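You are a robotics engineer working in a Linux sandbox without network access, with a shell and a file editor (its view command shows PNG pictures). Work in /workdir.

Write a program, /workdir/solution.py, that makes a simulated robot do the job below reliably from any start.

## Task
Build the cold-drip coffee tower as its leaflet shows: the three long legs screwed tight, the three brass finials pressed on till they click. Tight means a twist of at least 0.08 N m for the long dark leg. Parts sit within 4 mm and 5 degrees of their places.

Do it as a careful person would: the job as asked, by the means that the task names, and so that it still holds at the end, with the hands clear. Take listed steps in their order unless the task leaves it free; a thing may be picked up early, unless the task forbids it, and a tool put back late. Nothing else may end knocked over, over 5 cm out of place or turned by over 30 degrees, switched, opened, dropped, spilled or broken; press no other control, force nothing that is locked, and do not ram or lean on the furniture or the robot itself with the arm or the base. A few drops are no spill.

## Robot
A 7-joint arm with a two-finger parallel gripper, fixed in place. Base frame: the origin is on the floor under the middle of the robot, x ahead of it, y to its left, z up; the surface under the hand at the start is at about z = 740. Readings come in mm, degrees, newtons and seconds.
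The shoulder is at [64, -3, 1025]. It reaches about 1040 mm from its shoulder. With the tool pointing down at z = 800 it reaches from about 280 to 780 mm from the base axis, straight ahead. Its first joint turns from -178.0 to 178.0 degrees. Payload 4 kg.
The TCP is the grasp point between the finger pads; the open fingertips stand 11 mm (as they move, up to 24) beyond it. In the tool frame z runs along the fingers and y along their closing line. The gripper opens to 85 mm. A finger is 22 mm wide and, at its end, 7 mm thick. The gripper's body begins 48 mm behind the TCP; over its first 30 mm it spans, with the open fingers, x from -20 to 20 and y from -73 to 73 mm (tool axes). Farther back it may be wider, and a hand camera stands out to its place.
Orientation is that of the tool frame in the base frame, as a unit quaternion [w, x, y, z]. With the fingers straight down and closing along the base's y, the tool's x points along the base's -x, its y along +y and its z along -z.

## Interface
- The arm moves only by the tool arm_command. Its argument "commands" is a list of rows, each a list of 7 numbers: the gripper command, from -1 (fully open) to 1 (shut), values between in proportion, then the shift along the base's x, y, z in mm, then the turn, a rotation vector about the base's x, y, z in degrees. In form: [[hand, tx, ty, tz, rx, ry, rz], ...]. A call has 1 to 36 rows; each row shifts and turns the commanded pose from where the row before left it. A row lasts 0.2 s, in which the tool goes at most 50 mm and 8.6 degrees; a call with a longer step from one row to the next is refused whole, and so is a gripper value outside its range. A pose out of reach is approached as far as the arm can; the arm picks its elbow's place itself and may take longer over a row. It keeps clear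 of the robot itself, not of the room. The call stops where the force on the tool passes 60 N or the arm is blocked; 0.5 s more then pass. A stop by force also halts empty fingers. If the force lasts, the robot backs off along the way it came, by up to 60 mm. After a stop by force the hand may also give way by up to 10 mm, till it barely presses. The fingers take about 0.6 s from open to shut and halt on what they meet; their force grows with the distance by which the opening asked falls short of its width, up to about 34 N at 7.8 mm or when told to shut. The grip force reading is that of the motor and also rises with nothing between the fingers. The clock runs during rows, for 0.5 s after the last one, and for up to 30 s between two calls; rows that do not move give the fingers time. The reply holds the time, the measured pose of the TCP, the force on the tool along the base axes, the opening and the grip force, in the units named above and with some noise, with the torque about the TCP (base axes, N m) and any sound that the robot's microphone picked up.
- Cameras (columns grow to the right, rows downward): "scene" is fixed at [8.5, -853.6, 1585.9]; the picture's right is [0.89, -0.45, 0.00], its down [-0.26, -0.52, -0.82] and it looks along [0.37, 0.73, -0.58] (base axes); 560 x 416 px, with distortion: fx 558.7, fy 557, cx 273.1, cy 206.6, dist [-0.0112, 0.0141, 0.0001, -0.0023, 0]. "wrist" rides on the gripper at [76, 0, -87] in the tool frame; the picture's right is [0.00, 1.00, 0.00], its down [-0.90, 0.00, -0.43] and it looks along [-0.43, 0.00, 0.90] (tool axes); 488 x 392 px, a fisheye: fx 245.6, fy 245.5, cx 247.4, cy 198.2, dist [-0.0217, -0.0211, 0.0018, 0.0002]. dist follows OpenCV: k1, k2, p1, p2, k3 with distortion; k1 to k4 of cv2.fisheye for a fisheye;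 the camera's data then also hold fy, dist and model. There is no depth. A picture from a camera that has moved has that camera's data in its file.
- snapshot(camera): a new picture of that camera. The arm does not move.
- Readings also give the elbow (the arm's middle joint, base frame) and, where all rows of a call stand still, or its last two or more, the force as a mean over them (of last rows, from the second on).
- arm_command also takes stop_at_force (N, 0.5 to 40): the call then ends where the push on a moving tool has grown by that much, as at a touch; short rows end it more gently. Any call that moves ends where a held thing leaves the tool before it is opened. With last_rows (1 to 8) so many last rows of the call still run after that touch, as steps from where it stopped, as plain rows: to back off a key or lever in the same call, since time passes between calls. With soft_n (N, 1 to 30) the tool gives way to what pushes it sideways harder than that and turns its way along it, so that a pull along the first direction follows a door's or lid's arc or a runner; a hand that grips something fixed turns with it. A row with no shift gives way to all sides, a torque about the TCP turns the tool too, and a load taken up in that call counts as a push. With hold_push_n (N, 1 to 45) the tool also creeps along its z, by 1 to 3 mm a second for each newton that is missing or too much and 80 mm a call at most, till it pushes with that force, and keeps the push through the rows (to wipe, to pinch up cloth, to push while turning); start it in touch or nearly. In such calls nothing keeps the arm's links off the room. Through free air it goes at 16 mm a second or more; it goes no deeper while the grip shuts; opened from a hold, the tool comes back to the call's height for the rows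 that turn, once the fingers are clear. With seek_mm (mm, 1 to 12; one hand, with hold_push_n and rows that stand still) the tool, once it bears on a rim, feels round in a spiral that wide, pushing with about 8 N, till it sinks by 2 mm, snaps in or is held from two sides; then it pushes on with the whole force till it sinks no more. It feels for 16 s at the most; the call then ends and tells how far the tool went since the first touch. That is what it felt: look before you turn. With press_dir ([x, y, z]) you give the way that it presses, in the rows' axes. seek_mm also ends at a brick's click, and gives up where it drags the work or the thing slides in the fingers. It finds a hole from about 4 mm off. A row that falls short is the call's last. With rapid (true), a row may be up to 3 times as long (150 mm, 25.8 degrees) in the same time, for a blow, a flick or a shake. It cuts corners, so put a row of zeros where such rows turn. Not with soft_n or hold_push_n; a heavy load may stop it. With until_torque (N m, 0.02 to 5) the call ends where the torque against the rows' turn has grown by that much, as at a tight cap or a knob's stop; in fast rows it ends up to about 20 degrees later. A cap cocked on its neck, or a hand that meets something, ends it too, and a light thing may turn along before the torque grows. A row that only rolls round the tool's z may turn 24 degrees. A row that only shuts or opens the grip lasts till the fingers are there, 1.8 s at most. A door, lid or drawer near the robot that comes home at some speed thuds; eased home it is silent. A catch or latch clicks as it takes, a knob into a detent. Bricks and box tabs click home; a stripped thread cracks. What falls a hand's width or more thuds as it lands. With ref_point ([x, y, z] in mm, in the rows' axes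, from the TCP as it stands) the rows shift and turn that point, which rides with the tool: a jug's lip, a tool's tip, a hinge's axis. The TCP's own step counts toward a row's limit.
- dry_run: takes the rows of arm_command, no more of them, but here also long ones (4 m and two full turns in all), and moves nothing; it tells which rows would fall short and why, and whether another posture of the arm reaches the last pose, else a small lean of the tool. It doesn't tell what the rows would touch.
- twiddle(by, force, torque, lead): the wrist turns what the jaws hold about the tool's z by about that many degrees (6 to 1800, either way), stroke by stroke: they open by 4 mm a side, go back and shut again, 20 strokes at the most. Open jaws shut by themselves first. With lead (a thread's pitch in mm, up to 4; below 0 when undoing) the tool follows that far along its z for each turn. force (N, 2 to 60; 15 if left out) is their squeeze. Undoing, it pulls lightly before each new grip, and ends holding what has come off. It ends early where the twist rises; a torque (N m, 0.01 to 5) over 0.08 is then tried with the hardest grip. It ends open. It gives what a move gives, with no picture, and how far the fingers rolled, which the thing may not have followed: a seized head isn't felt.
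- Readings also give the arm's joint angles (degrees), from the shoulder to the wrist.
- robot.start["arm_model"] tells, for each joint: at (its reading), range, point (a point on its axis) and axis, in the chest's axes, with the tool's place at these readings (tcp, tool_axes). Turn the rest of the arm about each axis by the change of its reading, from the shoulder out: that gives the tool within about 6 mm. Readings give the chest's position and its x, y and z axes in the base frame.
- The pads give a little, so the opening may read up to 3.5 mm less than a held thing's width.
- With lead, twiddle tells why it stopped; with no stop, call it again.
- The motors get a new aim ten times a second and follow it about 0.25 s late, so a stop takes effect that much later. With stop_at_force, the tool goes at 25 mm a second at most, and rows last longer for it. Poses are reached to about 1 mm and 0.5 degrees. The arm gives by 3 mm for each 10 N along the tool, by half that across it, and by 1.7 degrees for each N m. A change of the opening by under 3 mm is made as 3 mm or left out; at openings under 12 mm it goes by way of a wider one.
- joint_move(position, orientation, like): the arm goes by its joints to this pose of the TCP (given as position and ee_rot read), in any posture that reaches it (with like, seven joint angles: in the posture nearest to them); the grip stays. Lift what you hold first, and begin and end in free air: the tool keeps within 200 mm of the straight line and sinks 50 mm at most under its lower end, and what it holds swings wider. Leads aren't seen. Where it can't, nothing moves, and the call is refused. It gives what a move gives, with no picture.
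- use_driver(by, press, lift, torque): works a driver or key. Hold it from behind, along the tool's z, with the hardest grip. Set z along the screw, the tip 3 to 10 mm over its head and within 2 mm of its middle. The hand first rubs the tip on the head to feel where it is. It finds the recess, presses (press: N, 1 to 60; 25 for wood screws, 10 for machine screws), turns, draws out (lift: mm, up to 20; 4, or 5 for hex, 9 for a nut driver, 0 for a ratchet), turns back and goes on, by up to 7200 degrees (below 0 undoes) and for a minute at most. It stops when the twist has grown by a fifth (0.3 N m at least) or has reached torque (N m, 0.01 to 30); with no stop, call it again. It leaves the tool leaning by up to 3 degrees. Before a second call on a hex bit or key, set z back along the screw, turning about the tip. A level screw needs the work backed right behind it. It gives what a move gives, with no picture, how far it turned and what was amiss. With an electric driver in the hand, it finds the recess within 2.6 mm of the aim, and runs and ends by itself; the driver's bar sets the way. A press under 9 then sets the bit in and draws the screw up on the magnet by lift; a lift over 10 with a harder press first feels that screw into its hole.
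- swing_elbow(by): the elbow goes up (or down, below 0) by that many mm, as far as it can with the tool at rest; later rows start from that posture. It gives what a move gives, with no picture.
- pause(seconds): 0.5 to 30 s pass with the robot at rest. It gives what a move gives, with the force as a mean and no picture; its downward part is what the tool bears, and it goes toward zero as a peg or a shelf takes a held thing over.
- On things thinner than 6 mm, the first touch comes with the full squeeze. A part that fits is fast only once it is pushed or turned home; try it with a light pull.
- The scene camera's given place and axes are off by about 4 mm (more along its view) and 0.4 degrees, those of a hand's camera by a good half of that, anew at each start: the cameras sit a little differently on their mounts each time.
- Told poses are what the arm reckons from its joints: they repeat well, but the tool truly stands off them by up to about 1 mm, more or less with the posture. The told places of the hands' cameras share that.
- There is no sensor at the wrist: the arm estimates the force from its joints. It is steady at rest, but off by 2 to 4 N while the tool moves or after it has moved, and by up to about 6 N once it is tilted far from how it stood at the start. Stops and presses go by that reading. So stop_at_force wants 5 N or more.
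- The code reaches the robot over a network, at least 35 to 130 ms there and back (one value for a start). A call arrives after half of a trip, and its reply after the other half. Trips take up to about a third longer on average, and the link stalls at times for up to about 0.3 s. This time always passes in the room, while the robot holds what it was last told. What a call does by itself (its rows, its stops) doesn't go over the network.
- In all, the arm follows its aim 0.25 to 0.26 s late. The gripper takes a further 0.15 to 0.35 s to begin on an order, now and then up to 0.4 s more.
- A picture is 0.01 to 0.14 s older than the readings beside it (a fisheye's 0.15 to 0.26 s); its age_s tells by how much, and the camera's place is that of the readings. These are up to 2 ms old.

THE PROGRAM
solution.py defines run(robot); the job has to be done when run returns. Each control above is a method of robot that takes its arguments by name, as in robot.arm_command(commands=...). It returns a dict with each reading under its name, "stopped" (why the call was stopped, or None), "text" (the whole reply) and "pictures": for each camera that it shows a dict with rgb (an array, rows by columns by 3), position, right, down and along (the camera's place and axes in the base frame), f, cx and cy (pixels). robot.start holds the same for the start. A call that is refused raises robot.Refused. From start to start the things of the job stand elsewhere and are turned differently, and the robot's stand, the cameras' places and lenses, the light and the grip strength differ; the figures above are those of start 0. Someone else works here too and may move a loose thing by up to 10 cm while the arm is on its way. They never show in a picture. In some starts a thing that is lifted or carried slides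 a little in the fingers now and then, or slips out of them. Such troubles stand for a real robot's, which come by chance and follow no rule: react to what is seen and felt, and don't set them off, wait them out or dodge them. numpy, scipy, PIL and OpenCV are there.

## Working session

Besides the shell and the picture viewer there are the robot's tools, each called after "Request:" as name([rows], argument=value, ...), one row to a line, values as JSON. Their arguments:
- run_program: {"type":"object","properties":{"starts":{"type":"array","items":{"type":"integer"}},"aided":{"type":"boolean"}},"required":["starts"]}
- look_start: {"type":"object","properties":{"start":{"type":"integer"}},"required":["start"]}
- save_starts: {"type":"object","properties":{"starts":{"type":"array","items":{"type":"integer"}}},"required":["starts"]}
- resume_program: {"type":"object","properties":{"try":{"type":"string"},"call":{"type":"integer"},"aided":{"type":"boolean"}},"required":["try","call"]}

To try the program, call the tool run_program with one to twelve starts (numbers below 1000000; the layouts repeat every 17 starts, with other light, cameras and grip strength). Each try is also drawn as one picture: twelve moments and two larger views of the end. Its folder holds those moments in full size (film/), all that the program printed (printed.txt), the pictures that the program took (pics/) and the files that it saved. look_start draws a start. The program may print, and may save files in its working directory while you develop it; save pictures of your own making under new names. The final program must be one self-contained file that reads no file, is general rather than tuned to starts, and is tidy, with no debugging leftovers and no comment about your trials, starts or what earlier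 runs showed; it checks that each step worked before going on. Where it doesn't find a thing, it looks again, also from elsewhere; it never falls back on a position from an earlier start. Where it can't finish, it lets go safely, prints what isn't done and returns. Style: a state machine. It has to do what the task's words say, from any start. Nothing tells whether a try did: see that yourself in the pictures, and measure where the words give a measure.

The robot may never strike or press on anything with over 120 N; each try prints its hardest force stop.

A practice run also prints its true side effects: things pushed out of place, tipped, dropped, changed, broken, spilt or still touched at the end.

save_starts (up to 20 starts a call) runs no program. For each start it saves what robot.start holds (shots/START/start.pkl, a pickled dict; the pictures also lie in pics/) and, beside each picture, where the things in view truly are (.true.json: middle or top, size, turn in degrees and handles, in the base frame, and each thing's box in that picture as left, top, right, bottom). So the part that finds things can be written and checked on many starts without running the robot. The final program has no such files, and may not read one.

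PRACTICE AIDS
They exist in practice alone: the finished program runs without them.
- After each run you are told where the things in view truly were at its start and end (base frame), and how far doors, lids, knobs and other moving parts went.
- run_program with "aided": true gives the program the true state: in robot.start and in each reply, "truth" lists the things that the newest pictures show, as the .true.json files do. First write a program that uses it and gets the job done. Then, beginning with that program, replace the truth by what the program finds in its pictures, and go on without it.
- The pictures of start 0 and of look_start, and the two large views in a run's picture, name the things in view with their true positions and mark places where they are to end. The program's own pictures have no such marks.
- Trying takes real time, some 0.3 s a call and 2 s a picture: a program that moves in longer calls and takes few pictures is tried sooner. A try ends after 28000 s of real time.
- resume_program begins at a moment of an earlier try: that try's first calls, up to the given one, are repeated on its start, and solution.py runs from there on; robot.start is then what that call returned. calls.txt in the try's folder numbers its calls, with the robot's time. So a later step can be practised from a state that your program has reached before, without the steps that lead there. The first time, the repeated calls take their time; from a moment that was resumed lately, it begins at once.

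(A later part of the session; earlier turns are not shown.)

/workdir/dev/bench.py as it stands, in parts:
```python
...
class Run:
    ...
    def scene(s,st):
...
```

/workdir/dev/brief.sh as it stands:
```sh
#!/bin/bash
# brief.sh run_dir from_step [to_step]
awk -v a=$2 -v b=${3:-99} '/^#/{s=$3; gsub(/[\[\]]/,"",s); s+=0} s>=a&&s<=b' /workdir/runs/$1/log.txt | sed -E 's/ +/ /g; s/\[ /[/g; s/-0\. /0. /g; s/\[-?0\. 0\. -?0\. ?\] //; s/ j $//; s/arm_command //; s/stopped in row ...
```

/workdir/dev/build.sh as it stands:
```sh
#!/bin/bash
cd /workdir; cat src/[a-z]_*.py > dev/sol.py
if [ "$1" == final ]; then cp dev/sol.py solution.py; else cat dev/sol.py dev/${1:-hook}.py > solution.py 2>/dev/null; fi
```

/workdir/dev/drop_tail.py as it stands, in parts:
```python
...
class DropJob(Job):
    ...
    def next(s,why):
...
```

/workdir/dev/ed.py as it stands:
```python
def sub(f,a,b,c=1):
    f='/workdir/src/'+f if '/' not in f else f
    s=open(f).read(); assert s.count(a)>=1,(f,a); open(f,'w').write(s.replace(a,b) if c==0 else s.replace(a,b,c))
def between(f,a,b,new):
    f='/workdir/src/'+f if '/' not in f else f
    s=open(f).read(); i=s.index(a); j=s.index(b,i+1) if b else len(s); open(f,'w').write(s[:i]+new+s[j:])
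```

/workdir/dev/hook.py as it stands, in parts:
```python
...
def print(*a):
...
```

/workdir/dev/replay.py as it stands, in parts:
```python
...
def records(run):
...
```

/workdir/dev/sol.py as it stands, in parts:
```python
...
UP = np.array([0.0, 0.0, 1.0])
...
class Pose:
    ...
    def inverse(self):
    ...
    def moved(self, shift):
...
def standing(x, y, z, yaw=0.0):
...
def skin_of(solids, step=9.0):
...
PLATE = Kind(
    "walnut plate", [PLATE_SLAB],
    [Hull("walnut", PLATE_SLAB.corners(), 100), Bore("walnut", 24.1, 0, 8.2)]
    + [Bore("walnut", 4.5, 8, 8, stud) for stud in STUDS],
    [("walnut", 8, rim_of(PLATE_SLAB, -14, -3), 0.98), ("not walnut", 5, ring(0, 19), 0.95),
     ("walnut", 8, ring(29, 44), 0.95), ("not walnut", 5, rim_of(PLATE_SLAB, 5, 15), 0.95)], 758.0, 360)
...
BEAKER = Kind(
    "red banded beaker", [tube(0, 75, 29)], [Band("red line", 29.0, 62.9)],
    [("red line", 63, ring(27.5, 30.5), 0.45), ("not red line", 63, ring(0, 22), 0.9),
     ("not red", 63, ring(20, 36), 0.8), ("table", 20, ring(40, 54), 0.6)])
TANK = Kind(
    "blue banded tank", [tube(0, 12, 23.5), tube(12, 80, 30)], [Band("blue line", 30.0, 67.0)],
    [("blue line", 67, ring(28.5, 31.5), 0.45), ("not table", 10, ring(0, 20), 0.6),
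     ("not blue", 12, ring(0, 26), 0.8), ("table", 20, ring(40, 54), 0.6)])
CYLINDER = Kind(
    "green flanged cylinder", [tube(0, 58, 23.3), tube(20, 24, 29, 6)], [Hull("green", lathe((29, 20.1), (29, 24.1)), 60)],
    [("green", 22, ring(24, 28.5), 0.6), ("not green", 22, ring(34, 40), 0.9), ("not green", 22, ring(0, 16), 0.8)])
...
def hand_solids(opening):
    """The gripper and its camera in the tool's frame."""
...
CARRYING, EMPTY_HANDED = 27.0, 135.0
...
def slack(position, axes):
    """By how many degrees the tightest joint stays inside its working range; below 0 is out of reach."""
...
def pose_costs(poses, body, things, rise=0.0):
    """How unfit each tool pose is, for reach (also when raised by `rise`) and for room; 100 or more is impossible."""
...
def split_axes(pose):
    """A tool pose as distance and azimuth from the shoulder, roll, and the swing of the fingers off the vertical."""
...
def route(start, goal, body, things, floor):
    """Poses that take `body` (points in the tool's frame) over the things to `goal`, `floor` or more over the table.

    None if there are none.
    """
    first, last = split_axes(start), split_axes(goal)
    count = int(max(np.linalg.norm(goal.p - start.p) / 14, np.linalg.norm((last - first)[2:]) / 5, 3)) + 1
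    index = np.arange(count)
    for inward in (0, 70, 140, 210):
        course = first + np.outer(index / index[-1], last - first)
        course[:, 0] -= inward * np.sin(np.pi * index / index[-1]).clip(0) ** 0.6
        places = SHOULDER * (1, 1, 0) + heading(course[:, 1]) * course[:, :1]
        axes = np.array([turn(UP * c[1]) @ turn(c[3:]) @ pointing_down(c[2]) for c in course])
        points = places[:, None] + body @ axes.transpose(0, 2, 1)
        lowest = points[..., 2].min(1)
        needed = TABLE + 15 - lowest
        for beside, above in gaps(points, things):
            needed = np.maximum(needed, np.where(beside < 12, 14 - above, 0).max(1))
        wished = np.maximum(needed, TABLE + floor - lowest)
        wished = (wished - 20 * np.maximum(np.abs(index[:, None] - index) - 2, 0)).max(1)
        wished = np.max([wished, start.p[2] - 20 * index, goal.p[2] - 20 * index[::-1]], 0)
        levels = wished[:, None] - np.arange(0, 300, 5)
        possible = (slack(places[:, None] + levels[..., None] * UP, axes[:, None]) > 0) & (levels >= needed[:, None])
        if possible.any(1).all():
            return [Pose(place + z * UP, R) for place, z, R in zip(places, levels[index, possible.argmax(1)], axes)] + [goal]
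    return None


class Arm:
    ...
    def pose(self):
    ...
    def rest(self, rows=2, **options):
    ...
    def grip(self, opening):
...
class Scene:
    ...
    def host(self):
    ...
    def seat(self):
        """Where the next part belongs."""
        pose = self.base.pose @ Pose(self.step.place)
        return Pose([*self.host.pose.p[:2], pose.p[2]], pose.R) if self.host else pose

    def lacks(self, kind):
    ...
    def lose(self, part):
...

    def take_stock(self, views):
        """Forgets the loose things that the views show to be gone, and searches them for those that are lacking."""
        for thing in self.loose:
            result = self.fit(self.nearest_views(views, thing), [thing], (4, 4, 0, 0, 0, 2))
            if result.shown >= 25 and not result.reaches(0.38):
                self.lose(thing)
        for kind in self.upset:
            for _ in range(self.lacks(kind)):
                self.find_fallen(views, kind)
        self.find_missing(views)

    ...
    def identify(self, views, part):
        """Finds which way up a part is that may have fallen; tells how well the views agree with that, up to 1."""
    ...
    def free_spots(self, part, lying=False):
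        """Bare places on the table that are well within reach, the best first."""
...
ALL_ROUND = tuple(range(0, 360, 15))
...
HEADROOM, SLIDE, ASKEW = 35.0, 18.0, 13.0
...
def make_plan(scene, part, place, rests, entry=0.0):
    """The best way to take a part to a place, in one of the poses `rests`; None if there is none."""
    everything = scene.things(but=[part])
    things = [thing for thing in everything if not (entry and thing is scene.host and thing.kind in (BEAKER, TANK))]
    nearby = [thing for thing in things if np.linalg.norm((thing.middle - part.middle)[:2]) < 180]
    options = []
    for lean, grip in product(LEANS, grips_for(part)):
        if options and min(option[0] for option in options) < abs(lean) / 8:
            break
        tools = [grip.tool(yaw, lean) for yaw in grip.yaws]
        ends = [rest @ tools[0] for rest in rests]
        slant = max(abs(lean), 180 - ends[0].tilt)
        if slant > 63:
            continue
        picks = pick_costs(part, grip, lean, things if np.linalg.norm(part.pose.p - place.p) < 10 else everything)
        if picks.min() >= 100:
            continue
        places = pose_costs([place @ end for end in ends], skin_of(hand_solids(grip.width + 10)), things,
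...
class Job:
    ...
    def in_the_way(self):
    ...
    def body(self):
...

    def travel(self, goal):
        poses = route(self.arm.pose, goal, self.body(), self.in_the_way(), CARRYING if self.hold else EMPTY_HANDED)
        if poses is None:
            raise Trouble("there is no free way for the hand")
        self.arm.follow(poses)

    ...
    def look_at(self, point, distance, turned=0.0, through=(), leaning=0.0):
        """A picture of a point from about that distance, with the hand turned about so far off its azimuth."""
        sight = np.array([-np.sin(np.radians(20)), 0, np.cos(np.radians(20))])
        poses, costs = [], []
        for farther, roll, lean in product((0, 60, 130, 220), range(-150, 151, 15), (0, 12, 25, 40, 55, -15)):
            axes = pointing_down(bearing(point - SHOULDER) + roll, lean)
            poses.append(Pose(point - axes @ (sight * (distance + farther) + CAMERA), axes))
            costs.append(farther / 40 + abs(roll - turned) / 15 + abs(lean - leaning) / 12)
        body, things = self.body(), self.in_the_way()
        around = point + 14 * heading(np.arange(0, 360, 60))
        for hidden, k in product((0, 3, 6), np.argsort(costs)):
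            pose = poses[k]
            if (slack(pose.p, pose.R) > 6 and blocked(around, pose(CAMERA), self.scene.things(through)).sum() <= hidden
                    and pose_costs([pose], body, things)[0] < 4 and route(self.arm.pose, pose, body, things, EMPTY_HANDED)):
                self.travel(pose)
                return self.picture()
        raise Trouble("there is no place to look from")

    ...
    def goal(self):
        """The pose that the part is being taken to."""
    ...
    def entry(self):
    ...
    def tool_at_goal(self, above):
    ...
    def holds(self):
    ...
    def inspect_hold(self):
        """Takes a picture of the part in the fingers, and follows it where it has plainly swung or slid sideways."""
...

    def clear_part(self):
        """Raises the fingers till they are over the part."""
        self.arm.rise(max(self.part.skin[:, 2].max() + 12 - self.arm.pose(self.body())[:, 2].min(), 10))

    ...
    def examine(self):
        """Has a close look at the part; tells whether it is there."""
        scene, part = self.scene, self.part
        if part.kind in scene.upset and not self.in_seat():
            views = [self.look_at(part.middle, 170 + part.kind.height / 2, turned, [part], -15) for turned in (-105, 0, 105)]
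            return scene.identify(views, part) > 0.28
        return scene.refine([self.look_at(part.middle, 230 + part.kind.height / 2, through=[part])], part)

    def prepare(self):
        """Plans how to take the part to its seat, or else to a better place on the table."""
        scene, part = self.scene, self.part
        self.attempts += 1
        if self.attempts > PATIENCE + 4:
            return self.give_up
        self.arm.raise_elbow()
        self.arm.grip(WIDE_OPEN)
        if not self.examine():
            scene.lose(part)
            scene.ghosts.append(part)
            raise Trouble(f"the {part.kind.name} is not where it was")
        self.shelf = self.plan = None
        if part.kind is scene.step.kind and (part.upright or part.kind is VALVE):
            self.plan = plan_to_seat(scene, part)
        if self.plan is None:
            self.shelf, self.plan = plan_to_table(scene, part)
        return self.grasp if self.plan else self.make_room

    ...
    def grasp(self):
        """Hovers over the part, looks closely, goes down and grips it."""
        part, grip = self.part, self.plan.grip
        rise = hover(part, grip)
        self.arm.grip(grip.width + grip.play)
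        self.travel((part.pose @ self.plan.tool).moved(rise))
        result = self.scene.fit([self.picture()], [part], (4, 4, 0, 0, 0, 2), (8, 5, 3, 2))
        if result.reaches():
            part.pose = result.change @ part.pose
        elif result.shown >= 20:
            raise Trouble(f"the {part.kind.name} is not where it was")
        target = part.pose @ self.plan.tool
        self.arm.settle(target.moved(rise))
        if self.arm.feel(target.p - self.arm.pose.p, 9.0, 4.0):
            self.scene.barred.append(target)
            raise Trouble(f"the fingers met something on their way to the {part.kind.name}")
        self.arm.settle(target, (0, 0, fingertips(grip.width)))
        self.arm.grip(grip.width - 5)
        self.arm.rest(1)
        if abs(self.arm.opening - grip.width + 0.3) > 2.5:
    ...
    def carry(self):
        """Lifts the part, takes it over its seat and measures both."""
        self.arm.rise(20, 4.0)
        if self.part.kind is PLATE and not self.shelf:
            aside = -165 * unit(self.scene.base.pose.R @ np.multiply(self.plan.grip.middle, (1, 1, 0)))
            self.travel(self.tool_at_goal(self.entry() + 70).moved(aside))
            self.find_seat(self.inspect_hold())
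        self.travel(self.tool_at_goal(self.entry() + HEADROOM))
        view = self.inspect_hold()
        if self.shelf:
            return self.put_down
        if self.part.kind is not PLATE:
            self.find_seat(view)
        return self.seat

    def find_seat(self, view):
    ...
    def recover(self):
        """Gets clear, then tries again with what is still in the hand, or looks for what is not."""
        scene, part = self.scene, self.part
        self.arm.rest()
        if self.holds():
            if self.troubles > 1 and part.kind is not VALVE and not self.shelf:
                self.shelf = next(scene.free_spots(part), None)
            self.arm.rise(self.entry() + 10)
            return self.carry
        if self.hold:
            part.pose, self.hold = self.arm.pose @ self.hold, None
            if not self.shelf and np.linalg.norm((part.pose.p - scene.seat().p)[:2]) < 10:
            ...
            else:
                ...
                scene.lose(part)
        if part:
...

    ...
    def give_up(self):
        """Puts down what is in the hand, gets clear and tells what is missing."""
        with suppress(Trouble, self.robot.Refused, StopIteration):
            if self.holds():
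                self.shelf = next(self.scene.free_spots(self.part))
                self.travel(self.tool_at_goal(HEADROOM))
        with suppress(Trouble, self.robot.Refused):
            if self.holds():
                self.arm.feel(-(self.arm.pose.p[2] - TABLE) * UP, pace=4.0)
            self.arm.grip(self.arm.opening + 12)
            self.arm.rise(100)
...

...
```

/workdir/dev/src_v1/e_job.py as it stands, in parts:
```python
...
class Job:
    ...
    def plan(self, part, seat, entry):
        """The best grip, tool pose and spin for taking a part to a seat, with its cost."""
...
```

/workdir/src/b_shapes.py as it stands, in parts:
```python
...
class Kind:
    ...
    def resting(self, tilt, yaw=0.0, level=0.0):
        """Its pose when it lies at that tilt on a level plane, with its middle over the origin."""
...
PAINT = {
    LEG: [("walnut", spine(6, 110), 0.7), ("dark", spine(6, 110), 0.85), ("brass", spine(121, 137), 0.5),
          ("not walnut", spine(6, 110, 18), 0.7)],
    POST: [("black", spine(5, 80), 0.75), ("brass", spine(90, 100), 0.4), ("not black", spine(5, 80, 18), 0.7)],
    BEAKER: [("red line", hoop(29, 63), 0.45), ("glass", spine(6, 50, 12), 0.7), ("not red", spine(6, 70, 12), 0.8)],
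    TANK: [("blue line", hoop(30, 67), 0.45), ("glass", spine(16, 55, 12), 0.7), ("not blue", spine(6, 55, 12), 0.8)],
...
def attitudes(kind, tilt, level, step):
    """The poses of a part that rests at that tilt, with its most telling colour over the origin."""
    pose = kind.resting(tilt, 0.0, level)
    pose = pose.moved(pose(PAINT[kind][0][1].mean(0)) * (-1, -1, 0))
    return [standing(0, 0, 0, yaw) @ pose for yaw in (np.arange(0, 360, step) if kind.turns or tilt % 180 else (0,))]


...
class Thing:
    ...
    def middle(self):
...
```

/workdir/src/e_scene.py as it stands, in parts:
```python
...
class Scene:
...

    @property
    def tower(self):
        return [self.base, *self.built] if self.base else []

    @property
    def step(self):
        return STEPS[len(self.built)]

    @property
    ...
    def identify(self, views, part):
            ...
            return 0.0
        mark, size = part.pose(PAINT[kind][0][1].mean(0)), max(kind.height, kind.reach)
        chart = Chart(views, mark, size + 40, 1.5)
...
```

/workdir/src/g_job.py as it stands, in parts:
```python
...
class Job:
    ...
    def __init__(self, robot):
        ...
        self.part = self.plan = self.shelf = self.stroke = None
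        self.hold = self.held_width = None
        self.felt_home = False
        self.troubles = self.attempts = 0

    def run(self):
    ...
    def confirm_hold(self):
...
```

View /workdir/runs/019_start3/film.png

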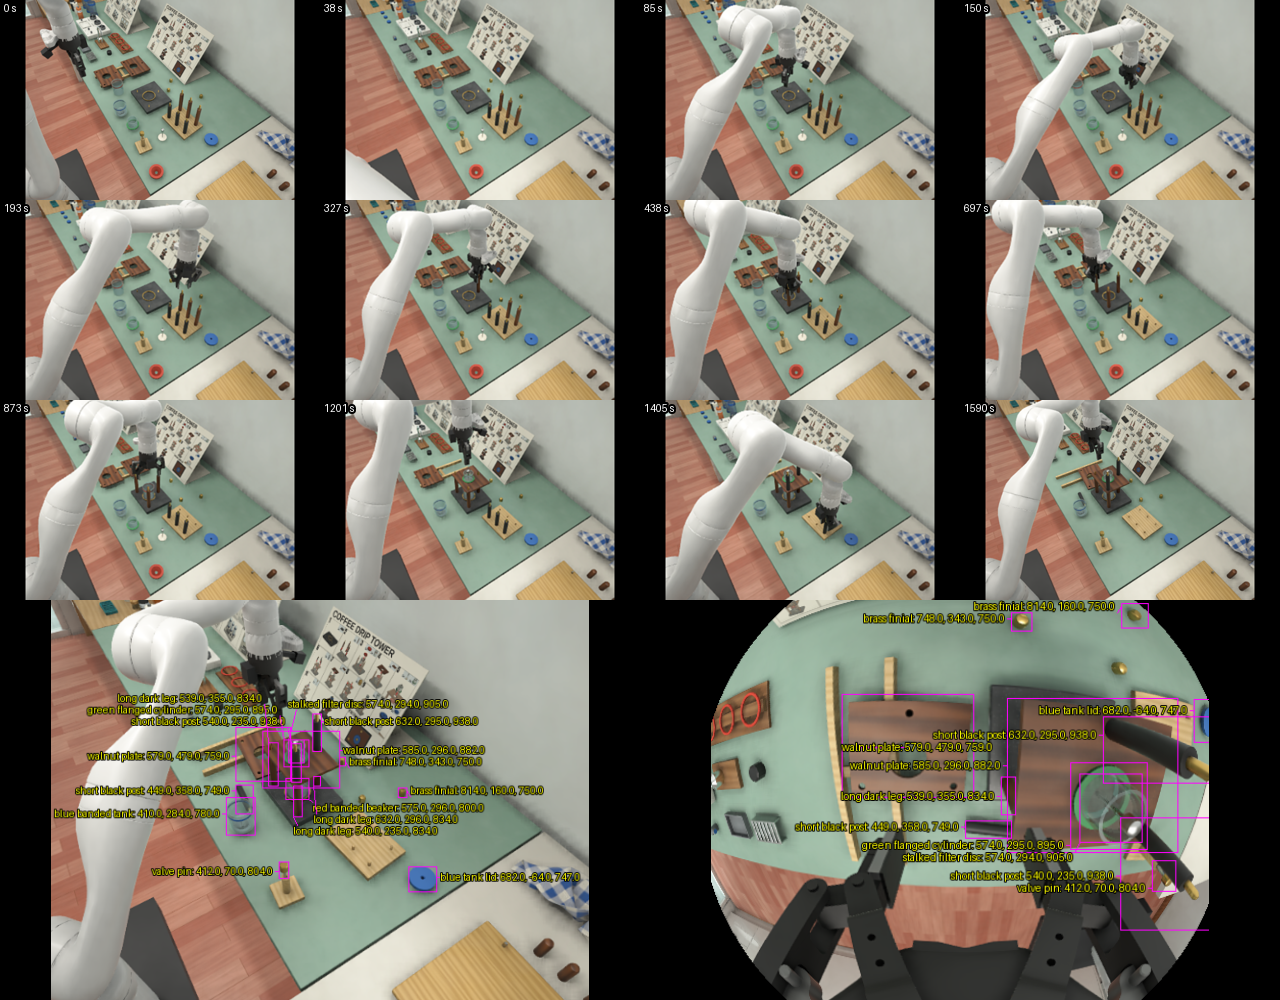

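```bash
cd /workdir; W=200 dev/brief.sh 019_start3 11 11 | head -40; cat > dev/calls.py <<'E'
import sys,numpy as np
from replay import records
run,a,b=sys.argv[1],int(sys.argv[2]),int(sys.argv[3])
np.set_printoptions(precision=0,suppress=True,linewidth=200)
from scipy.spatial.transform import Rotation as R
for n,(name,k,o) in enumerate(records(run)):
    if a<=n<=b and name!='snapshot':
        c=np.array(k.get('commands',[[0]*7])); w,x,y,z=o['ee_rot']; M=R.from_quat([x,y,z,w]).as_matrix()
        ex=[l[:260] for l in o['text'].split('\n') if l.split(':')[0] not in ('t','position','ee_rot','wrist_force','ft_torque','opening','finger_force','joint angles','elbow','chest position','chest axes') and not l.startswith('joints allow')]
        print(n,name[:5],len(c),c[:,1:].sum(0),'->',np.array(o['position']),'z',np.round(M[:,2]*100),'j',np.array(o['joint angles']),'F',np.array(o['wrist_force']),'o',o['opening'],*ex)
    if n>b: break
E
```

```text
#679 t=1465 [11] prepare walnut plate [536.5 341. 1072.4]
 match walnut plate 1 v 1 [0.5 0. 0. ] [0. 0. 0.2] 161/184 -> [450.3 553.2 758. ]
 match walnut plate 1 v 1 [0.5 0. 0. ] [0. 0. 0.2] 159/184 -> [450.3 553.2 758. ]
 plan grip (0, -48.2, 4) yaw -1 lean 0 -> [574.6 295.3 971. ] tilt 0 yaw 1 lean 0 0.5s
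#683 t=1475 [11] grasp walnut plate [452.8 556.8 895.5]
 match walnut plate 1 v 1 [-0.2 -0.1 0. ] 141/147 -> [450.1 553.1 758. ]
 match walnut plate 1 v 1 [-0.2 -0.1 0. ] 141/147 -> [450.1 553.1 758. ]
 match walnut plate 1 v 1 [0.9 -0.7 0. ] [0. 0. 0.4] 106/110 -> [448.8 553.3 758. ]
 match walnut plate 1 v 1 [0.9 -0.7 0. ] [0. 0. 0.4] 106/110 -> [448.8 553.3 758. ]
#708 t=1502 [11] carry walnut plate [449.3 504.3 774.6] j [52 60 0 60 0 60 -52]
>> trouble with part 12: the arm fell short of its aim
#710 t=1511 [11] recover walnut plate [573.7 410.6 1043.9]
#712 t=1513 [11] carry walnut plate [573.3 411. 1044.3] j [39 62 1 2 -1 115 -38]
>> trouble with part 12: the arm fell short of its aim
#714 t=1517 [11] recover walnut plate [574.3 410.8 1044.1]
#716 t=1519 [11] carry walnut plate [574.3 410.8 1043.9] j [38 62 2 2 -2 115 -38]
>> trouble with part 12: there is no free way for the hand
#717 t=1520 [11] recover walnut plate [574.3 410.8 1043.9]
#719 t=1524 [11] carry walnut plate [574.3 410.8 1043.9] j [38 62 2 2 -2 115 -38]
>> trouble with part 12: there is no free way for the hand
#720 t=1525 [11] recover walnut plate [574.3 410.8 1043.9]
#722 t=1529 [11] carry walnut plate [574.3 410.8 1043.9] j [38 62 2 2 -2 115 -38]
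>> trouble with part 12: there is no free way for the hand
#723 t=1530 [11] recover walnut plate [574.3 410.8 1043.9]
#725 t=1534 [11] carry walnut plate [574.3 410.8 1043.9] j [38 62 2 2 -2 115 -38]
>> trouble with part 12: there is no free way for the hand
#726 t=1535 [11] recover walnut plate [574.3 410.8 1043.9]
#728 t=1540 [11] carry walnut plate [574.3 410.8 1043.9] j [38 62 2 2 -2 115 -38]
>> trouble with part 12: there is no free way for the hand
#729 t=1540 [11] recover walnut plate [574.3 410.8 1043.9]
#731 t=1544 [11] carry walnut plate [574.3 410.8 1043.9] j [38 62 2 2 -2 115 -38]
>> trouble with part 12: there is no free way for the hand
#732 t=1546 [11] recover walnut plate [574.3 410.8 1043.9]
#734 t=1550 [11] carry walnut plate [574.3 410.8 1043.9] j [38 62 2 2 -2 115 -38]
>> trouble with part 12: there is no free way for the hand
#735 t=1551 [11] recover walnut plate [574.3 410.8 1043.9]
#737 t=1555 [11] carry walnut plate [574.3 410.8 1043.9] j [38 62 2 2 -2 115 -38]
>> trouble with part 12: there is no free way for the hand
#738 t=1556 [11] recover walnut plate [574.3 410.8 1043.9]
#740 t=1560 [11] carry walnut plate [574.3 410.8 1043.9] j [38 62 2 2 -2 115 -38]
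```

```bash
cd /workdir; W=170 dev/brief.sh 019_start7 12 12 | head -30; W=170 dev/brief.sh 019_start7 14 14 | grep -v match | head -16; grep -n -B3 -A3 'held thing' runs/019_start{6,11}/log.txt | cut -c1-220 | grep -E '#'
```

```text
#739 t=1624 [12] prepare brass finial [471. 182.8 1061.2]
 match brass finial 1 v 1 [0.7 0.4 0. ] 35/36 -> [343. 212. 740.]
 match brass finial 1 v 1 [0.7 0.4 0. ] 35/36 -> [343. 212. 740.]
 plan grip (0, 0, 9) yaw 75 lean 0 -> [533.4 196.1 979.5] tilt 0 yaw 16 lean 0 23.0s
#743 t=1634 [12] grasp brass finial [345.8 215.8 889.2]
 match brass finial 1 v 1 [0. 0. 0.] 36/36 -> [343. 212. 740.]
 match brass finial 1 v 1 [0. 0.1 0. ] 36/36 -> [343. 212. 740.]
 match brass finial 1 v 1 [0.7 0.2 0. ] 15/16 -> [343.3 211.3 740. ]
 match brass finial 1 v 1 [0.7 0.2 0. ] 15/16 -> [343.2 211.3 740. ]
#761 t=1678 [12] carry brass finial [343.5 213. 766.7] j [28 36 -11 124 18 22 21]
 #763 {} [343.0, 212.6, 901.3] F [0.1, -1.3, 0.2] o 13.7 ['row 5: the held thing left the tool 
>> trouble with part 13: the arm was stopped on its way: row 5: the held thing left the tool; the commanded pose is now the measured one
#763 t=1682 [12] recover brass finial [343. 212.6 901.3]
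 #764 {} [343.1, 212.6, 901.3] F [-1.3, -0.1, -0.2] o 13.7 ['mean force: [-1.36, -0.2, -0.09]', 'heard: thud, thud, thud, thud'] 
 #765 {} [343.0, 212.6, 901.2] F [-1.4, -0.1, -0.1] o 21.6 ['mean force: [-1.34, -0.15, -0.16]', 'heard: thud'] 
#766 t=1686 [12] search brass finial [343. 212.6 951.2]
 identify brass finial from [485.6 -114.8 770. ] score 0.00 middle [487.8 -102. 750. ] tilt 0 heading 0 2.9s true-est [15.2 -35. 0. ] z [740.0, 760.0] tilt 0
 identify brass finial from [473.6 -49.3 769.5] score 0.10 middle [489.6 -69.9 758.5] tilt 55 heading 98 6.2s true-est [13.4 -67.1 -8.5] z [740.0, 760.0] tilt 0
 identify brass finial from [435. 80.2 989.2] score 0.00 middle [435. 80.2 989.2] tilt 0 heading 0 0.0s true-est [68. -217.2 -239.2] z [740.0, 760.0] tilt 0
 identify brass finial from [485.6 -114.8 770. ] score 0.00 middle [487.8 -102. 750. ] tilt 0 heading 0 3.0s true-est [15.2 -35. 0. ] z [740.0, 760.0] tilt 0
 identify brass finial from [473.6 -49.3 769.5] score 0.10 middle [489.6 -69.9 758.5] tilt 55 heading 98 6.3s true-est [13.4 -67.1 -8.5] z [740.0, 760.0] tilt 0
 identify brass finial from [435. 80.2 989.2] score 0.00 middle [435. 80.2 989.2] tilt 0 heading 0 0.0s true-est [68. -217.2 -239.2] z [740.0, 760.0] tilt 0
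 loose 6 missing [] ['rack', 'stand', 'leaflet']
#776 t=1710 [12] prepare brass finial [329.3 245.2 973.3]
 identify brass finial from [504.3 -138.4 750. ] score 0.65 middle [502.5 -137. 750. ] tilt 0 heading 0 0.5s true-est [0.5 0. 0. ] z [740.0, 760.0] tilt 0
 plan grip (0, 0, 9) yaw -75 lean 0 -> [533.4 196.1 979.5] tilt 0 yaw 16 lean 0 13.5s
#788 t=1762 [12] grasp brass finial [505.1 -129.9 833.4]
 match brass finial 1 v 1 [0. 0.3 0. ] 36/36 -> [502.6 -136.8 740. ]
 match brass finial 1 v 1 [0. 0.3 0. ] 36/36 -> [502.6 -136.8 740. ]
 match brass finial 1 v 1 [0.1 0.1 0. ] 16/16 -> [502.6 -136.6 740. ]
#910 t=2010 [14] prepare brass finial [432.6 123.1 1082.8]
 identify brass finial from [370.4 564.2 750. ] score 0.30 middle [373.6 561.5 749.5] tilt 90 heading -6 0.6s true-est [159.4 -365.5 240.5] z [979.0, 1000.0] tilt 0
 plan none
 plan none
 plan none
 plan none
 plan none
 plan none
 plan grip (0, 0, 12) yaw -6 lean 0 -> [324.9 537.2 748. ] tilt 90 yaw 135 lean 0 0.1s
#921 t=2041 [14] grasp brass finial [362.7 565.5 833.3]
>> trouble with part 15: the brass finial is not where it was
#926 t=2056 [14] recover brass finial [376.7 562. 798.3]
#929 t=2060 [14] search brass finial [376.7 561.9 848.1]
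 loose 4 missing [] ['rack', 'stand', 'leaflet']
#939 t=2079 [14] prepare brass finial [346.8 585.8 972.1]
 identify brass finial from [373.6 561.5 749.5] score 0.33 middle [373.6 562. 749.5] tilt 90 heading -3 0.5s true-est [159.4 -366. 240.5] z [979.0, 1000.0] tilt 0
runs/019_start6/log.txt-489-#951 t=2020 [16] carry blue lid [ 358.1 -256.3  765.8] j [-27  38  19 117 -24  28  19]
runs/019_start6/log.txt:490:    #953 arm_command {} [374.9, -243.6, 811.4] F [-1.5, 0.3, -1.0] o 55.6 ['stopped in row 5: the held thing left the tool 
runs/019_start6/log.txt-492-#953 t=2024 [16] recover blue lid [ 374.9 -243.6  811.4] j 
runs/019_start6/log.txt-493-#956 t=2027 [16] search blue lid [ 374.1 -243.7  861.2] j 
runs/019_start11/log.txt-45-#147 t=359 [1] carry long leg [ 517.  -367.4  857. ] j [-40  47  -3  70   3  62  52]
runs/019_start11/log.txt:46:    #149 arm_command {} [519.4, -348.2, 957.6] F [-0.1, -1.1, 4.1] o 11.7 ['stopped in row 4: the held thing left the tool 
runs/019_start11/log.txt-48-#149 t=362 [1] recover long leg [ 519.4 -348.2  957.6] j 
runs/019_start11/log.txt-49-#152 t=366 [1] search long leg [ 519.5 -348.6 1007.5] j 
```

```bash
cd /workdir/runs; for r in 019*; do echo == $r $(grep -E '^#.* (probe|peck|put_down) ' $r/log.txt | awk '{print $3 $4}' | tr '\n' ' '); done; W=170 ../dev/brief.sh 019_start10 15 17 | grep -vE 'match (brass|blue [bl].* 1 v 1|valve pin 1 v 1)' | cut -c1-150 | head -60
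```

```text
== 019_start10
== 019_start11 [7]probe [7]peck
== 019_start2
== 019_start3
== 019_start6
== 019_start7
#847 t=1806 [15] prepare blue banded tank [581.9 143.2 1081.7]
 plan grip (0, 0, 69) yaw -45 lean 0 -> [623.8 96.1 963. ] tilt 0 yaw 15 lean 0 1.0s
#851 t=1816 [15] grasp blue banded tank [500. 0.9 947.1]
#865 t=1834 [15] carry blue banded tank [483.6 1.3 815.8] j [7 34 11 109 -10 38 -36]
#869 t=1844 [15] seat blue banded tank [623.3 96.6 1089.5] j [10 38 1 44 -1 98 6]
 #874 {'stop_at_force': 7.0} [624.4, 96.8, 1038.9] F [-0.7, 0.7, 1.7] o 60.0 ["row 25: touch 
#874 t=1861 [15] release blue banded tank [624.4 96.8 1038.9]
#876 t=1863 [15] check blue banded tank [623.9 97.5 1038.7]
 match blue banded 1 v 2 [0.5 1. 0.2] [0. -1.2 0. ] 113/120 -> [624.9 97.5 963.2]
 match blue banded 1 v 2 [0.5 1. 0.2] [0. -1.2 0. ] 113/120 -> [624.9 97.5 963.2]
 true-est [0.9 -0.5 0. ] z [963.0, 1043.0] tilt 0
#884 t=1878 [15] accept blue banded tank [616.7 84.8 1125.5]
#884 t=1878 [16] prepare blue lid [616.7 84.8 1125.5]
 plan grip (0, 0, 12) yaw -30 lean 0 -> [624.1 97.5 1037. ] tilt 0 yaw 15 lean 0 0.9s
#889 t=1893 [16] grasp blue lid [532.7 -301.8 884.3]
#906 t=1912 [16] carry blue lid [528.8 -299.3 765.9] j [-27 51 10 83 -11 47 11]
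 match blue banded 14 v 1 [0.2 -0.1 0. ] [0. 0. -0.1] 187/210 -> [624.3 97.4 963. ]
 match blue banded 14 v 1 [0.2 -0.1 0. ] [0. 0. -0.1] 186/210 -> [624.3 97.4 963. ]
#911 t=1924 [16] seat blue lid [624. 97.8 1103.6] j [11 39 2 40 -1 101 6]
 #913 {'stop_at_force': 7.0} [624.7, 97.7, 1063.1] F [-0.6, 0.8, 1.5] o 58.4 ["row 16: touch 
#913 t=1937 [16] release blue lid [624.7 97.7 1063.1]
#915 t=1938 [16] check blue lid [624.7 97.8 1063. ]
 match blue banded 14 v 2 [0.1 0.1 0. ] [0. 0. 0.1] 356/414 -> [624.4 97.5 963. ]
 match blue banded 14 v 2 [0.1 0.1 0. ] [0. 0. 0.1] 359/414 -> [624.4 97.5 963. ]
 match blue lid 1 v 2 [0.4 0.3 -0.4] [-0.1 0.1 0. ] 144/144 -> [624.7 97.8 1036.6]
 match blue lid 1 v 2 [0.4 0.3 -0.4] [-0.1 0.1 0. ] 144/144 -> [624.7 97.8 1036.6]
 true-est [1.3 -0.8 0.5] z [1037.0, 1052.0] tilt 0
#923 t=1953 [16] accept blue lid [606.4 71.2 1129.7]
#923 t=1953 [17] prepare valve pin [606.4 71.2 1129.7]
 plan grip (0, 0, 98) yaw 15 lean 15 -> [624.7 97.8 964.5] tilt 0 yaw 15 lean 15 5.6s
#927 t=1964 [17] grasp valve pin [544.9 -106.8 982.7]
#944 t=1988 [17] carry valve pin [518.8 -103.7 869.2] j [-22 27 -5 111 -12 30 42]
 match blue lid 10 v 1 [-0.2 0.5 0. ] 189/233 -> [624.5 98.3 1037. ]
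 match blue lid 10 v 1 [-0.1 0.5 0. ] 190/234 -> [624.6 98.3 1037. ]
#949 t=2000 [17] seat valve pin [619.1 96.2 1203.9] j [7 27 -4 44 0 94 5]
#956 t=2032 [17] release valve pin [619.8 97.1 1080.2]
#958 t=2034 [17] check valve pin [619.7 97.2 1080.3]
 match blue lid 10 v 2 [0.1 -0.4 0. ] 463/544 -> [624.7 97.9 1037. ]
 match blue lid 10 v 2 [0.1 -0.4 0. ] 465/544 -> [624.7 97.9 1037. ]
 match valve pin 1 v 2 [-0.7 0.1 -0.2] [-0.7 1.3 0. ] 72/72 -> [622.8 97.4 964.4]
 match valve pin 1 v 2 [-0.7 0.1 -0.2] [-0.7 1.3 0. ] 72/72 -> [622.8 97.4 964.4]
 true-est [2. 0. 0.] z [964.0, 1069.0] tilt 0
#966 t=2050 [17] accept valve pin [607. 73. 1145.6]
```

```bash
cd /workdir/dev; cat > /tmp/e.py <<'E'
from ed import *
sub('g_job.py','''            self.travel(self.tool_at_goal(self.entry() + 70).moved(aside))
            self.find_seat(self.inspect_hold())
''','''            lookouts = [self.tool_at_goal(self.entry() + above).moved(aside) for above in range(70, 20, -10)]
            for lookout in [pose for pose in lookouts if slack(pose.p, pose.R) > 4 and self.way_to(pose)][:1]:
                self.travel(lookout)
                self.find_seat(self.inspect_hold())
''')
sub('g_job.py','''    def travel(self, goal):
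        poses = route(self.arm.pose, goal, self.body(), self.in_the_way(), CARRYING if self.hold else EMPTY_HANDED)
''','''    def way_to(self, goal):
        return route(self.arm.pose, goal, self.body(), self.in_the_way(), CARRYING if self.hold else EMPTY_HANDED)

    def travel(self, goal):
        poses = self.way_to(goal)
''')
sub('g_job.py','and route(self.arm.pose, pose, body, things, EMPTY_HANDED)):','and self.way_to(pose)):')
sub('g_job.py','''    def clear_part(self):''','''    def find_shelf(self):
        """A free spot to which the part in the hand can be taken; None if there is none."""
        for spot in self.scene.free_spots(self.part):
            shelves = [spot @ standing(0, 0, 0, spin) for spin in ALL_ROUND]
            tools = [shelf @ self.plan.rest @ self.hold.inverse() for shelf in shelves]
            costs = pose_costs(tools, skin_of(hand_solids(self.arm.opening + 10)), self.in_the_way(), HEADROOM)
            if costs.min() < 100 and self.way_to(tools[costs.argmin()].moved(HEADROOM * UP)):
                return shelves[costs.argmin()]
        return None

    def clear_part(self):''')
sub('g_job.py','self.shelf = next(scene.free_spots(part), None)','self.shelf = self.find_shelf()')
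sub('g_job.py','''        with suppress(Trouble, self.robot.Refused, StopIteration):
            if self.holds():
                self.shelf = next(self.scene.free_spots(self.part))
                self.travel''','''        with suppress(Trouble, self.robot.Refused):
            self.shelf = self.find_shelf() if self.holds() else None
            if self.shelf:
                self.travel''')
sub('g_job.py','''        elif result.shown >= 20:
            raise''','''        elif result.shown >= 20:
            self.scene.rule_out(part)
            raise''')
sub('g_job.py','''            scene.lose(part)
            scene.ghosts.append(part)
''','''            scene.rule_out(part)
''')
sub('g_job.py','scene.identify(views, part) > 0.28','scene.identify(views, part) > (0.27 if part.kind in (BEAKER, TANK, CYLINDER) else 0.36)')
sub('e_scene.py','''    def take_stock(self''','''    def rule_out(self, part):
        """Notes that a closer look has not shown the part where it was thought to be."""
        self.lose(part)
        self.ghosts.append(part)

    def take_stock(self''')
sub('e_scene.py','''        return Pose([*self.host.pose.p[:2], pose.p[2]], pose.R) if self.host else pose
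''','''        if not self.host:
            return pose
        return pose.moved((self.host.pose.p - pose.p) * (1, 1, 0) * (0.5 if self.host.kind is PLATE else 1))
''')
sub('d_arm.py','''    first, last = split_axes(start), split_axes(goal)
''','''    if slack(goal.p, goal.R) < -10:
        return None
    first, last = split_axes(start), split_axes(goal)
''')
sub('d_arm.py','''        if possible.any(1).all():
            return [Pose(place + z * UP, R) for place, z, R in zip(places, levels[index, possible.argmax(1)], axes)] + [goal]
''','''        if possible[1:].any(1).all():
            heights = np.where(possible.any(1), levels[index, possible.argmax(1)], start.p[2])
            return [Pose(place + z * UP, R) for place, z, R in zip(places, heights, axes)] + [goal]
''')
sub('f_plan.py','''        if options and min(option[0] for option in options) < abs(lean) / 8:
            break
''','''        if options and min(option[0] for option in options) < abs(lean) / 8 + grip.cost:
            continue
''')
E
PYTHONPATH=. python /tmp/e.py; ./build.sh; grep -n "ghost" sol.py; cat t9.py; cd ..; W=200 dev/brief.sh 019_start11 7 7 | cut -c1-160 | sed -n '8,30p'
```

```text
979:        self.table, self.first_views, self.ghosts, self.barred = None, [], [], []
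1055:        for ghost in self.ghosts:
1056:            vacant &= (ghost.kind is not kind) | (np.linalg.norm(xy - ghost.middle[:2], axis=-1) > 16)
1080:        self.ghosts.append(part)
1629:        self.part, scene.ghosts = None, []
# plan feasibility on saved scenes
from lab import *
import pickle,sol
def scene_of(k):
    b,loose,others,table=pickle.load(open(f'/workdir/tmp/scene{k}.pkl','rb'))
    sc=Scene(); sc.base=Thing(BASE,b); sc.loose=[Thing(KN[n],p) for n,p in loose]; sc.others=[Thing(KN[n],p) for n,p in others]; sc.table=table
    return sc
class FakeArm:
    def __init__(s): s.pose=aloft(400,0); s.opening=85
    def follow(s,poses,pace=0): s.pose=poses[-1]
class FakeRobot: start={}; Refused=Trouble
lean_of=lambda T:np.degrees(np.arcsin(T.R[2,0]))
if __name__=='__main__':
  for k in map(int,sys.argv[1:]):
    t0=time.time(); sc=scene_of(k); s=f'{k}:'
    job=Job(FakeRobot()); job.arm=FakeArm(); job.scene=sc; job.picture=lambda:None
    def look(tag,*a,**kw):
        global s
        try: job.look_at(*a,**kw)
        except Trouble as e: s+=f' !{tag}'
    for t in sc.loose:
        if t.kind is not LEG and boxed_in(sc,t):
            try: spot,p=plan_to_table(sc,t); t.pose=spot; s+=f' [early {t.kind.name[:7]}]'
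            except Trouble: s+=' [early NONE]'
    for i,st in enumerate(STEPS):
        c=[t for t in sc.loose if t.kind is st.kind]; seat=sc.seat()
        if not c: s+=f' [{i} missing]'; sc.built.append(Thing(st.kind,seat)); continue
        part=min(c,key=lambda t:np.linalg.norm(t.pose.p-seat.p))
        job.arm.opening=85
        look(f'look{i}',part.middle,230+st.kind.height/2,through=[part])
        p=plan_to_seat(sc,part)
        if p is None:
            try:
                spot,p=plan_to_table(sc,part); s+=f' [{i} relay {lean_of(part.pose@p.tool):.0f}]'; part.pose=(spot@p.rest).at_height(TABLE); p=plan_to_seat(sc,part)
            except Trouble: p=None
        if p is None: s+=f' [{i} NONE]'
        else:
            T=part.pose@p.tool; lean=lean_of(T)
            if abs(lean)>1 or p.grip.cost: s+=f' {i}:{lean:.0f}'+('*' if p.grip.cost else '')
            job.part=part; job.hold=p.tool.inverse(); job.plan=p; job.arm.opening=p.grip.width; job.arm.pose=T.moved(20*UP)
            try:
                if st.kind is PLATE:
                    aside = -165 * unit(sc.base.pose.R @ np.multiply(p.grip.middle, (1, 1, 0)))
                    job.travel(job.tool_at_goal(st.entry+70).moved(aside))
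                job.travel(job.tool_at_goal(st.entry+HEADROOM))
            except Trouble: s+=f' !carry{i}'
            job.hold=None
        part.pose=seat; job.arm.opening=85
        for tn in (-45,45): look(f'check{i}',part.pose((0,0,part.kind.height)),180,tn,[part])
        sc.loose.remove(part); sc.built.append(part)
    print(s,f'{time.time()-t0:.0f}s',flush=True)
 match filter disc 1 v 1 [0.1 0.1 0. ] 46/52 -> [389.9 -474.1 740. ]
 match filter disc 1 v 1 [0.1 0.1 0. ] 46/52 -> [389.9 -474.1 740. ]
#529 t=1253 [7] carry filter disc [390.1 -474. 821.6] j [-48 49 14 75 -12 58 3]
 match filter disc 1 v 1 [0. 0. -3.5] 46/52 -> [581.2 -161.6 955.3]
 match filter disc 1 v 1 [0. 0. -3.5] 46/52 -> [581.2 -161.6 955.3]
 match filter disc 1 v 1 [-0.2 0. -2.3] [0. 0.5 0. ] 49/52 -> [581.9 -161.8 956.5]
 match filter disc 1 v 1 [-0.2 0. -2.3] [0. 0.5 0. ] 49/52 -> [581.9 -161.8 956.5]
 match green flange 7 v 1 [-0.1 -0.3 0. ] 173/195 -> [580.7 -162.4 866. ]
 match green flange 7 v 1 [-0.1 -0.3 0. ] 174/195 -> [580.7 -162.4 866. ]
#534 t=1265 [7] seat filter disc [581.1 -161.5 1040.4] j [-15 33 4 61 -2 85 4]
 #540 {'stop_at_force': 7.0} [580.9, -162.7, 959.4] F [-2.4, 1.4, 5.2] o 12.9 ["row 17: touch 
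 #541 {'hold_push_n': 10} [581.0, -162.8, 959.4] F [-3.5, 1.7, 9.6] o 12.9 ['mean force: [-3.39, 1.65, 9.08]'] 
#543 t=1294 [7] probe filter disc [580.2 -162.3 1017.3]
 #549 {'stop_at_force': 7.0} [578.5, -168.6, 1013.5] F [-2.0, 0.1, 6.0] o 12.9 ["row 8: touch 
 match filter disc 1 v 1 [0. 0. 0.5] 48/53 -> [578.6 -168.6 928.5]
 match filter disc 1 v 1 [0. 0. 0.5] 48/53 -> [578.6 -168.6 928.5]
 match filter disc 1 v 1 [-0.3 0. 1.8] [0. 0.5 0. ] 51/53 -> [579.5 -168.8 929.8]
 match filter disc 1 v 1 [-0.3 0. 1.8] [0. 0.5 0. ] 51/53 -> [579.5 -168.8 929.8]
#553 t=1304 [7] peck filter disc [578.5 -168.5 1017.5]
 #561 {'stop_at_force': 7.0} [581.1, -162.6, 959.5] F [-2.4, 2.5, 4.9] o 12.9 ["row 26: touch 
#561 t=1323 [7] release filter disc [581.1 -162.6 959.5]
#563 t=1325 [7] check filter disc [581. -162.4 960.3]
 match green flange 7 v 2 [0.2 0.2 0. ] [0. 0. 0.1] 424/471 -> [580.9 -162.2 866. ]
```

```bash
cd /workdir/dev; cat > /tmp/e.py <<'E'
from ed import *
sub('b_shapes.py','''    @property
    def skin(self):
        return self.pose''','''    @property
    def mark(self):
        """Where a part's most telling colour is."""
        return self.pose(PAINT[self.kind][0][1].mean(0))

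    @property
    def skin(self):
        return self.pose''')
sub('b_shapes.py','''with its most telling colour over the origin."""
    pose = kind.resting(tilt, 0.0, level)
    pose = pose.moved(pose(PAINT[kind][0][1].mean(0)) * (-1, -1, 0))
''','''with its mark over the origin."""
    pose = kind.resting(tilt, 0.0, level)
    pose = pose.moved(Thing(kind, pose).mark * (-1, -1, 0))
''')
sub('e_scene.py','part.pose(PAINT[kind][0][1].mean(0)), max','part.mark, max')
sub('e_scene.py','ghost.middle[:2]','ghost.mark[:2]')
f='/workdir/dev/t9.py'
sub(f,"job.travel(job.tool_at_goal(st.entry+70).moved(aside))","L=[q for q in [job.tool_at_goal(st.entry+a).moved(aside) for a in range(70,20,-10)] if slack(q.p,q.R)>4 and job.way_to(q)]; s+=f' L{len(L)}'; L and job.travel(L[0])")
sub(f,"            job.hold=None\n","            if not job.find_shelf(): s+=f' !shelf{i}'\n            job.hold=None\n")
sub(f,"except Trouble: s+=' [early NONE]'","except (Trouble,TypeError): s+=' [early NONE]'")
sub(f,"except Trouble: p=None","except (Trouble,AttributeError): p=None")
E
PYTHONPATH=. python /tmp/e.py; ./build.sh; export OMP_NUM_THREADS=1; timeout 570 python t9.py 0 1 2 3 4 5 6 7 8 > /tmp/d1.txt 2>&1 & timeout 570 python t9.py 9 10 11 12 13 14 15 16 > /tmp/d2.txt 2>&1; wait; cat /tmp/d1.txt /tmp/d2.txt | cut -c1-200
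```

```text
0: 3:-8 4:-15 5:8 L5 !shelf5 L5 !shelf11 12:-8 13:-15 14:-15 80s
1: 3:-8 4:-15 L5 !shelf5 6:8 L5 !shelf11 12:-15 13:-8 17:8 97s
2: 3:-8 4:-15 L5 !shelf5 7:-8 L5 !shelf11 84s
3: [early brass f] 3:-8 4:-15 5:15 L5 !shelf5 8:8 L0 !shelf11 12:15 13:15 16:8 17:15 83s
4: 3:-8 4:-15 L5 !shelf5 7:8 L5 !shelf11 12:-15 13:-8 16:-8 86s
5: 3:-8 4:-15 L5 !shelf5 L5 !shelf11 13:-22 14:-8 17:8 86s
9: [early brass f] 0:8 [3 relay 15] 3:-8 4:-8 5:22 L5 !shelf5 6:-8 7:15 8:8 L0 !shelf11 12:15 13:-8 15:8 16:8 17:15 90s
10: 1:8 2:8 3:-8 4:22 L5 !shelf5 7:15 L5 !shelf11 17:15 84s
11: 3:-8 4:15 L5 !shelf5 11:8 L5 !shelf11 12:-15 13:-8 14:-8 17:8 87s
12: 3:-8 4:-8 5:15 L5 !shelf5 8:8 L0 !shelf11 12:22 15:8 16:8 17:15 85s
13: 3:-8 4:-15 L5 !shelf5 L5 !shelf11 13:-15 17:8 95s
14: 3:-8 4:-15 L5 !shelf5 7:22 L5 !shelf11 17:8 82s
```

```bash
cd /workdir/dev; cat > /tmp/e.py <<'E'
from ed import *
sub('g_job.py','''"""A free spot to which the part in the hand can be taken; None if there is none."""''','''"""A free spot to which the part in the hand can be taken, or else the place that it came from."""''')
sub('g_job.py','''                return shelves[costs.argmin()]
        return None
''','''                return shelves[costs.argmin()]
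        return self.origin @ self.plan.rest.inverse()
''')
sub('g_job.py','self.hold = self.held_width = None','self.hold = self.held_width = self.origin = None')
sub('g_job.py','''        self.felt_home = False
        self.confirm_hold()
''','''        self.felt_home, self.origin = False, part.pose
        self.confirm_hold()
''')
sub('g_job.py','''            self.shelf = self.find_shelf() if self.holds() else None
            if self.shelf:
''','''            if self.holds():
                self.shelf = self.find_shelf()
''')
E
PYTHONPATH=. python /tmp/e.py; ./build.sh; python -c "import sol"; rm -rf ../runs/00[2-9]* ../runs/010*
```

```text
(no output)
```

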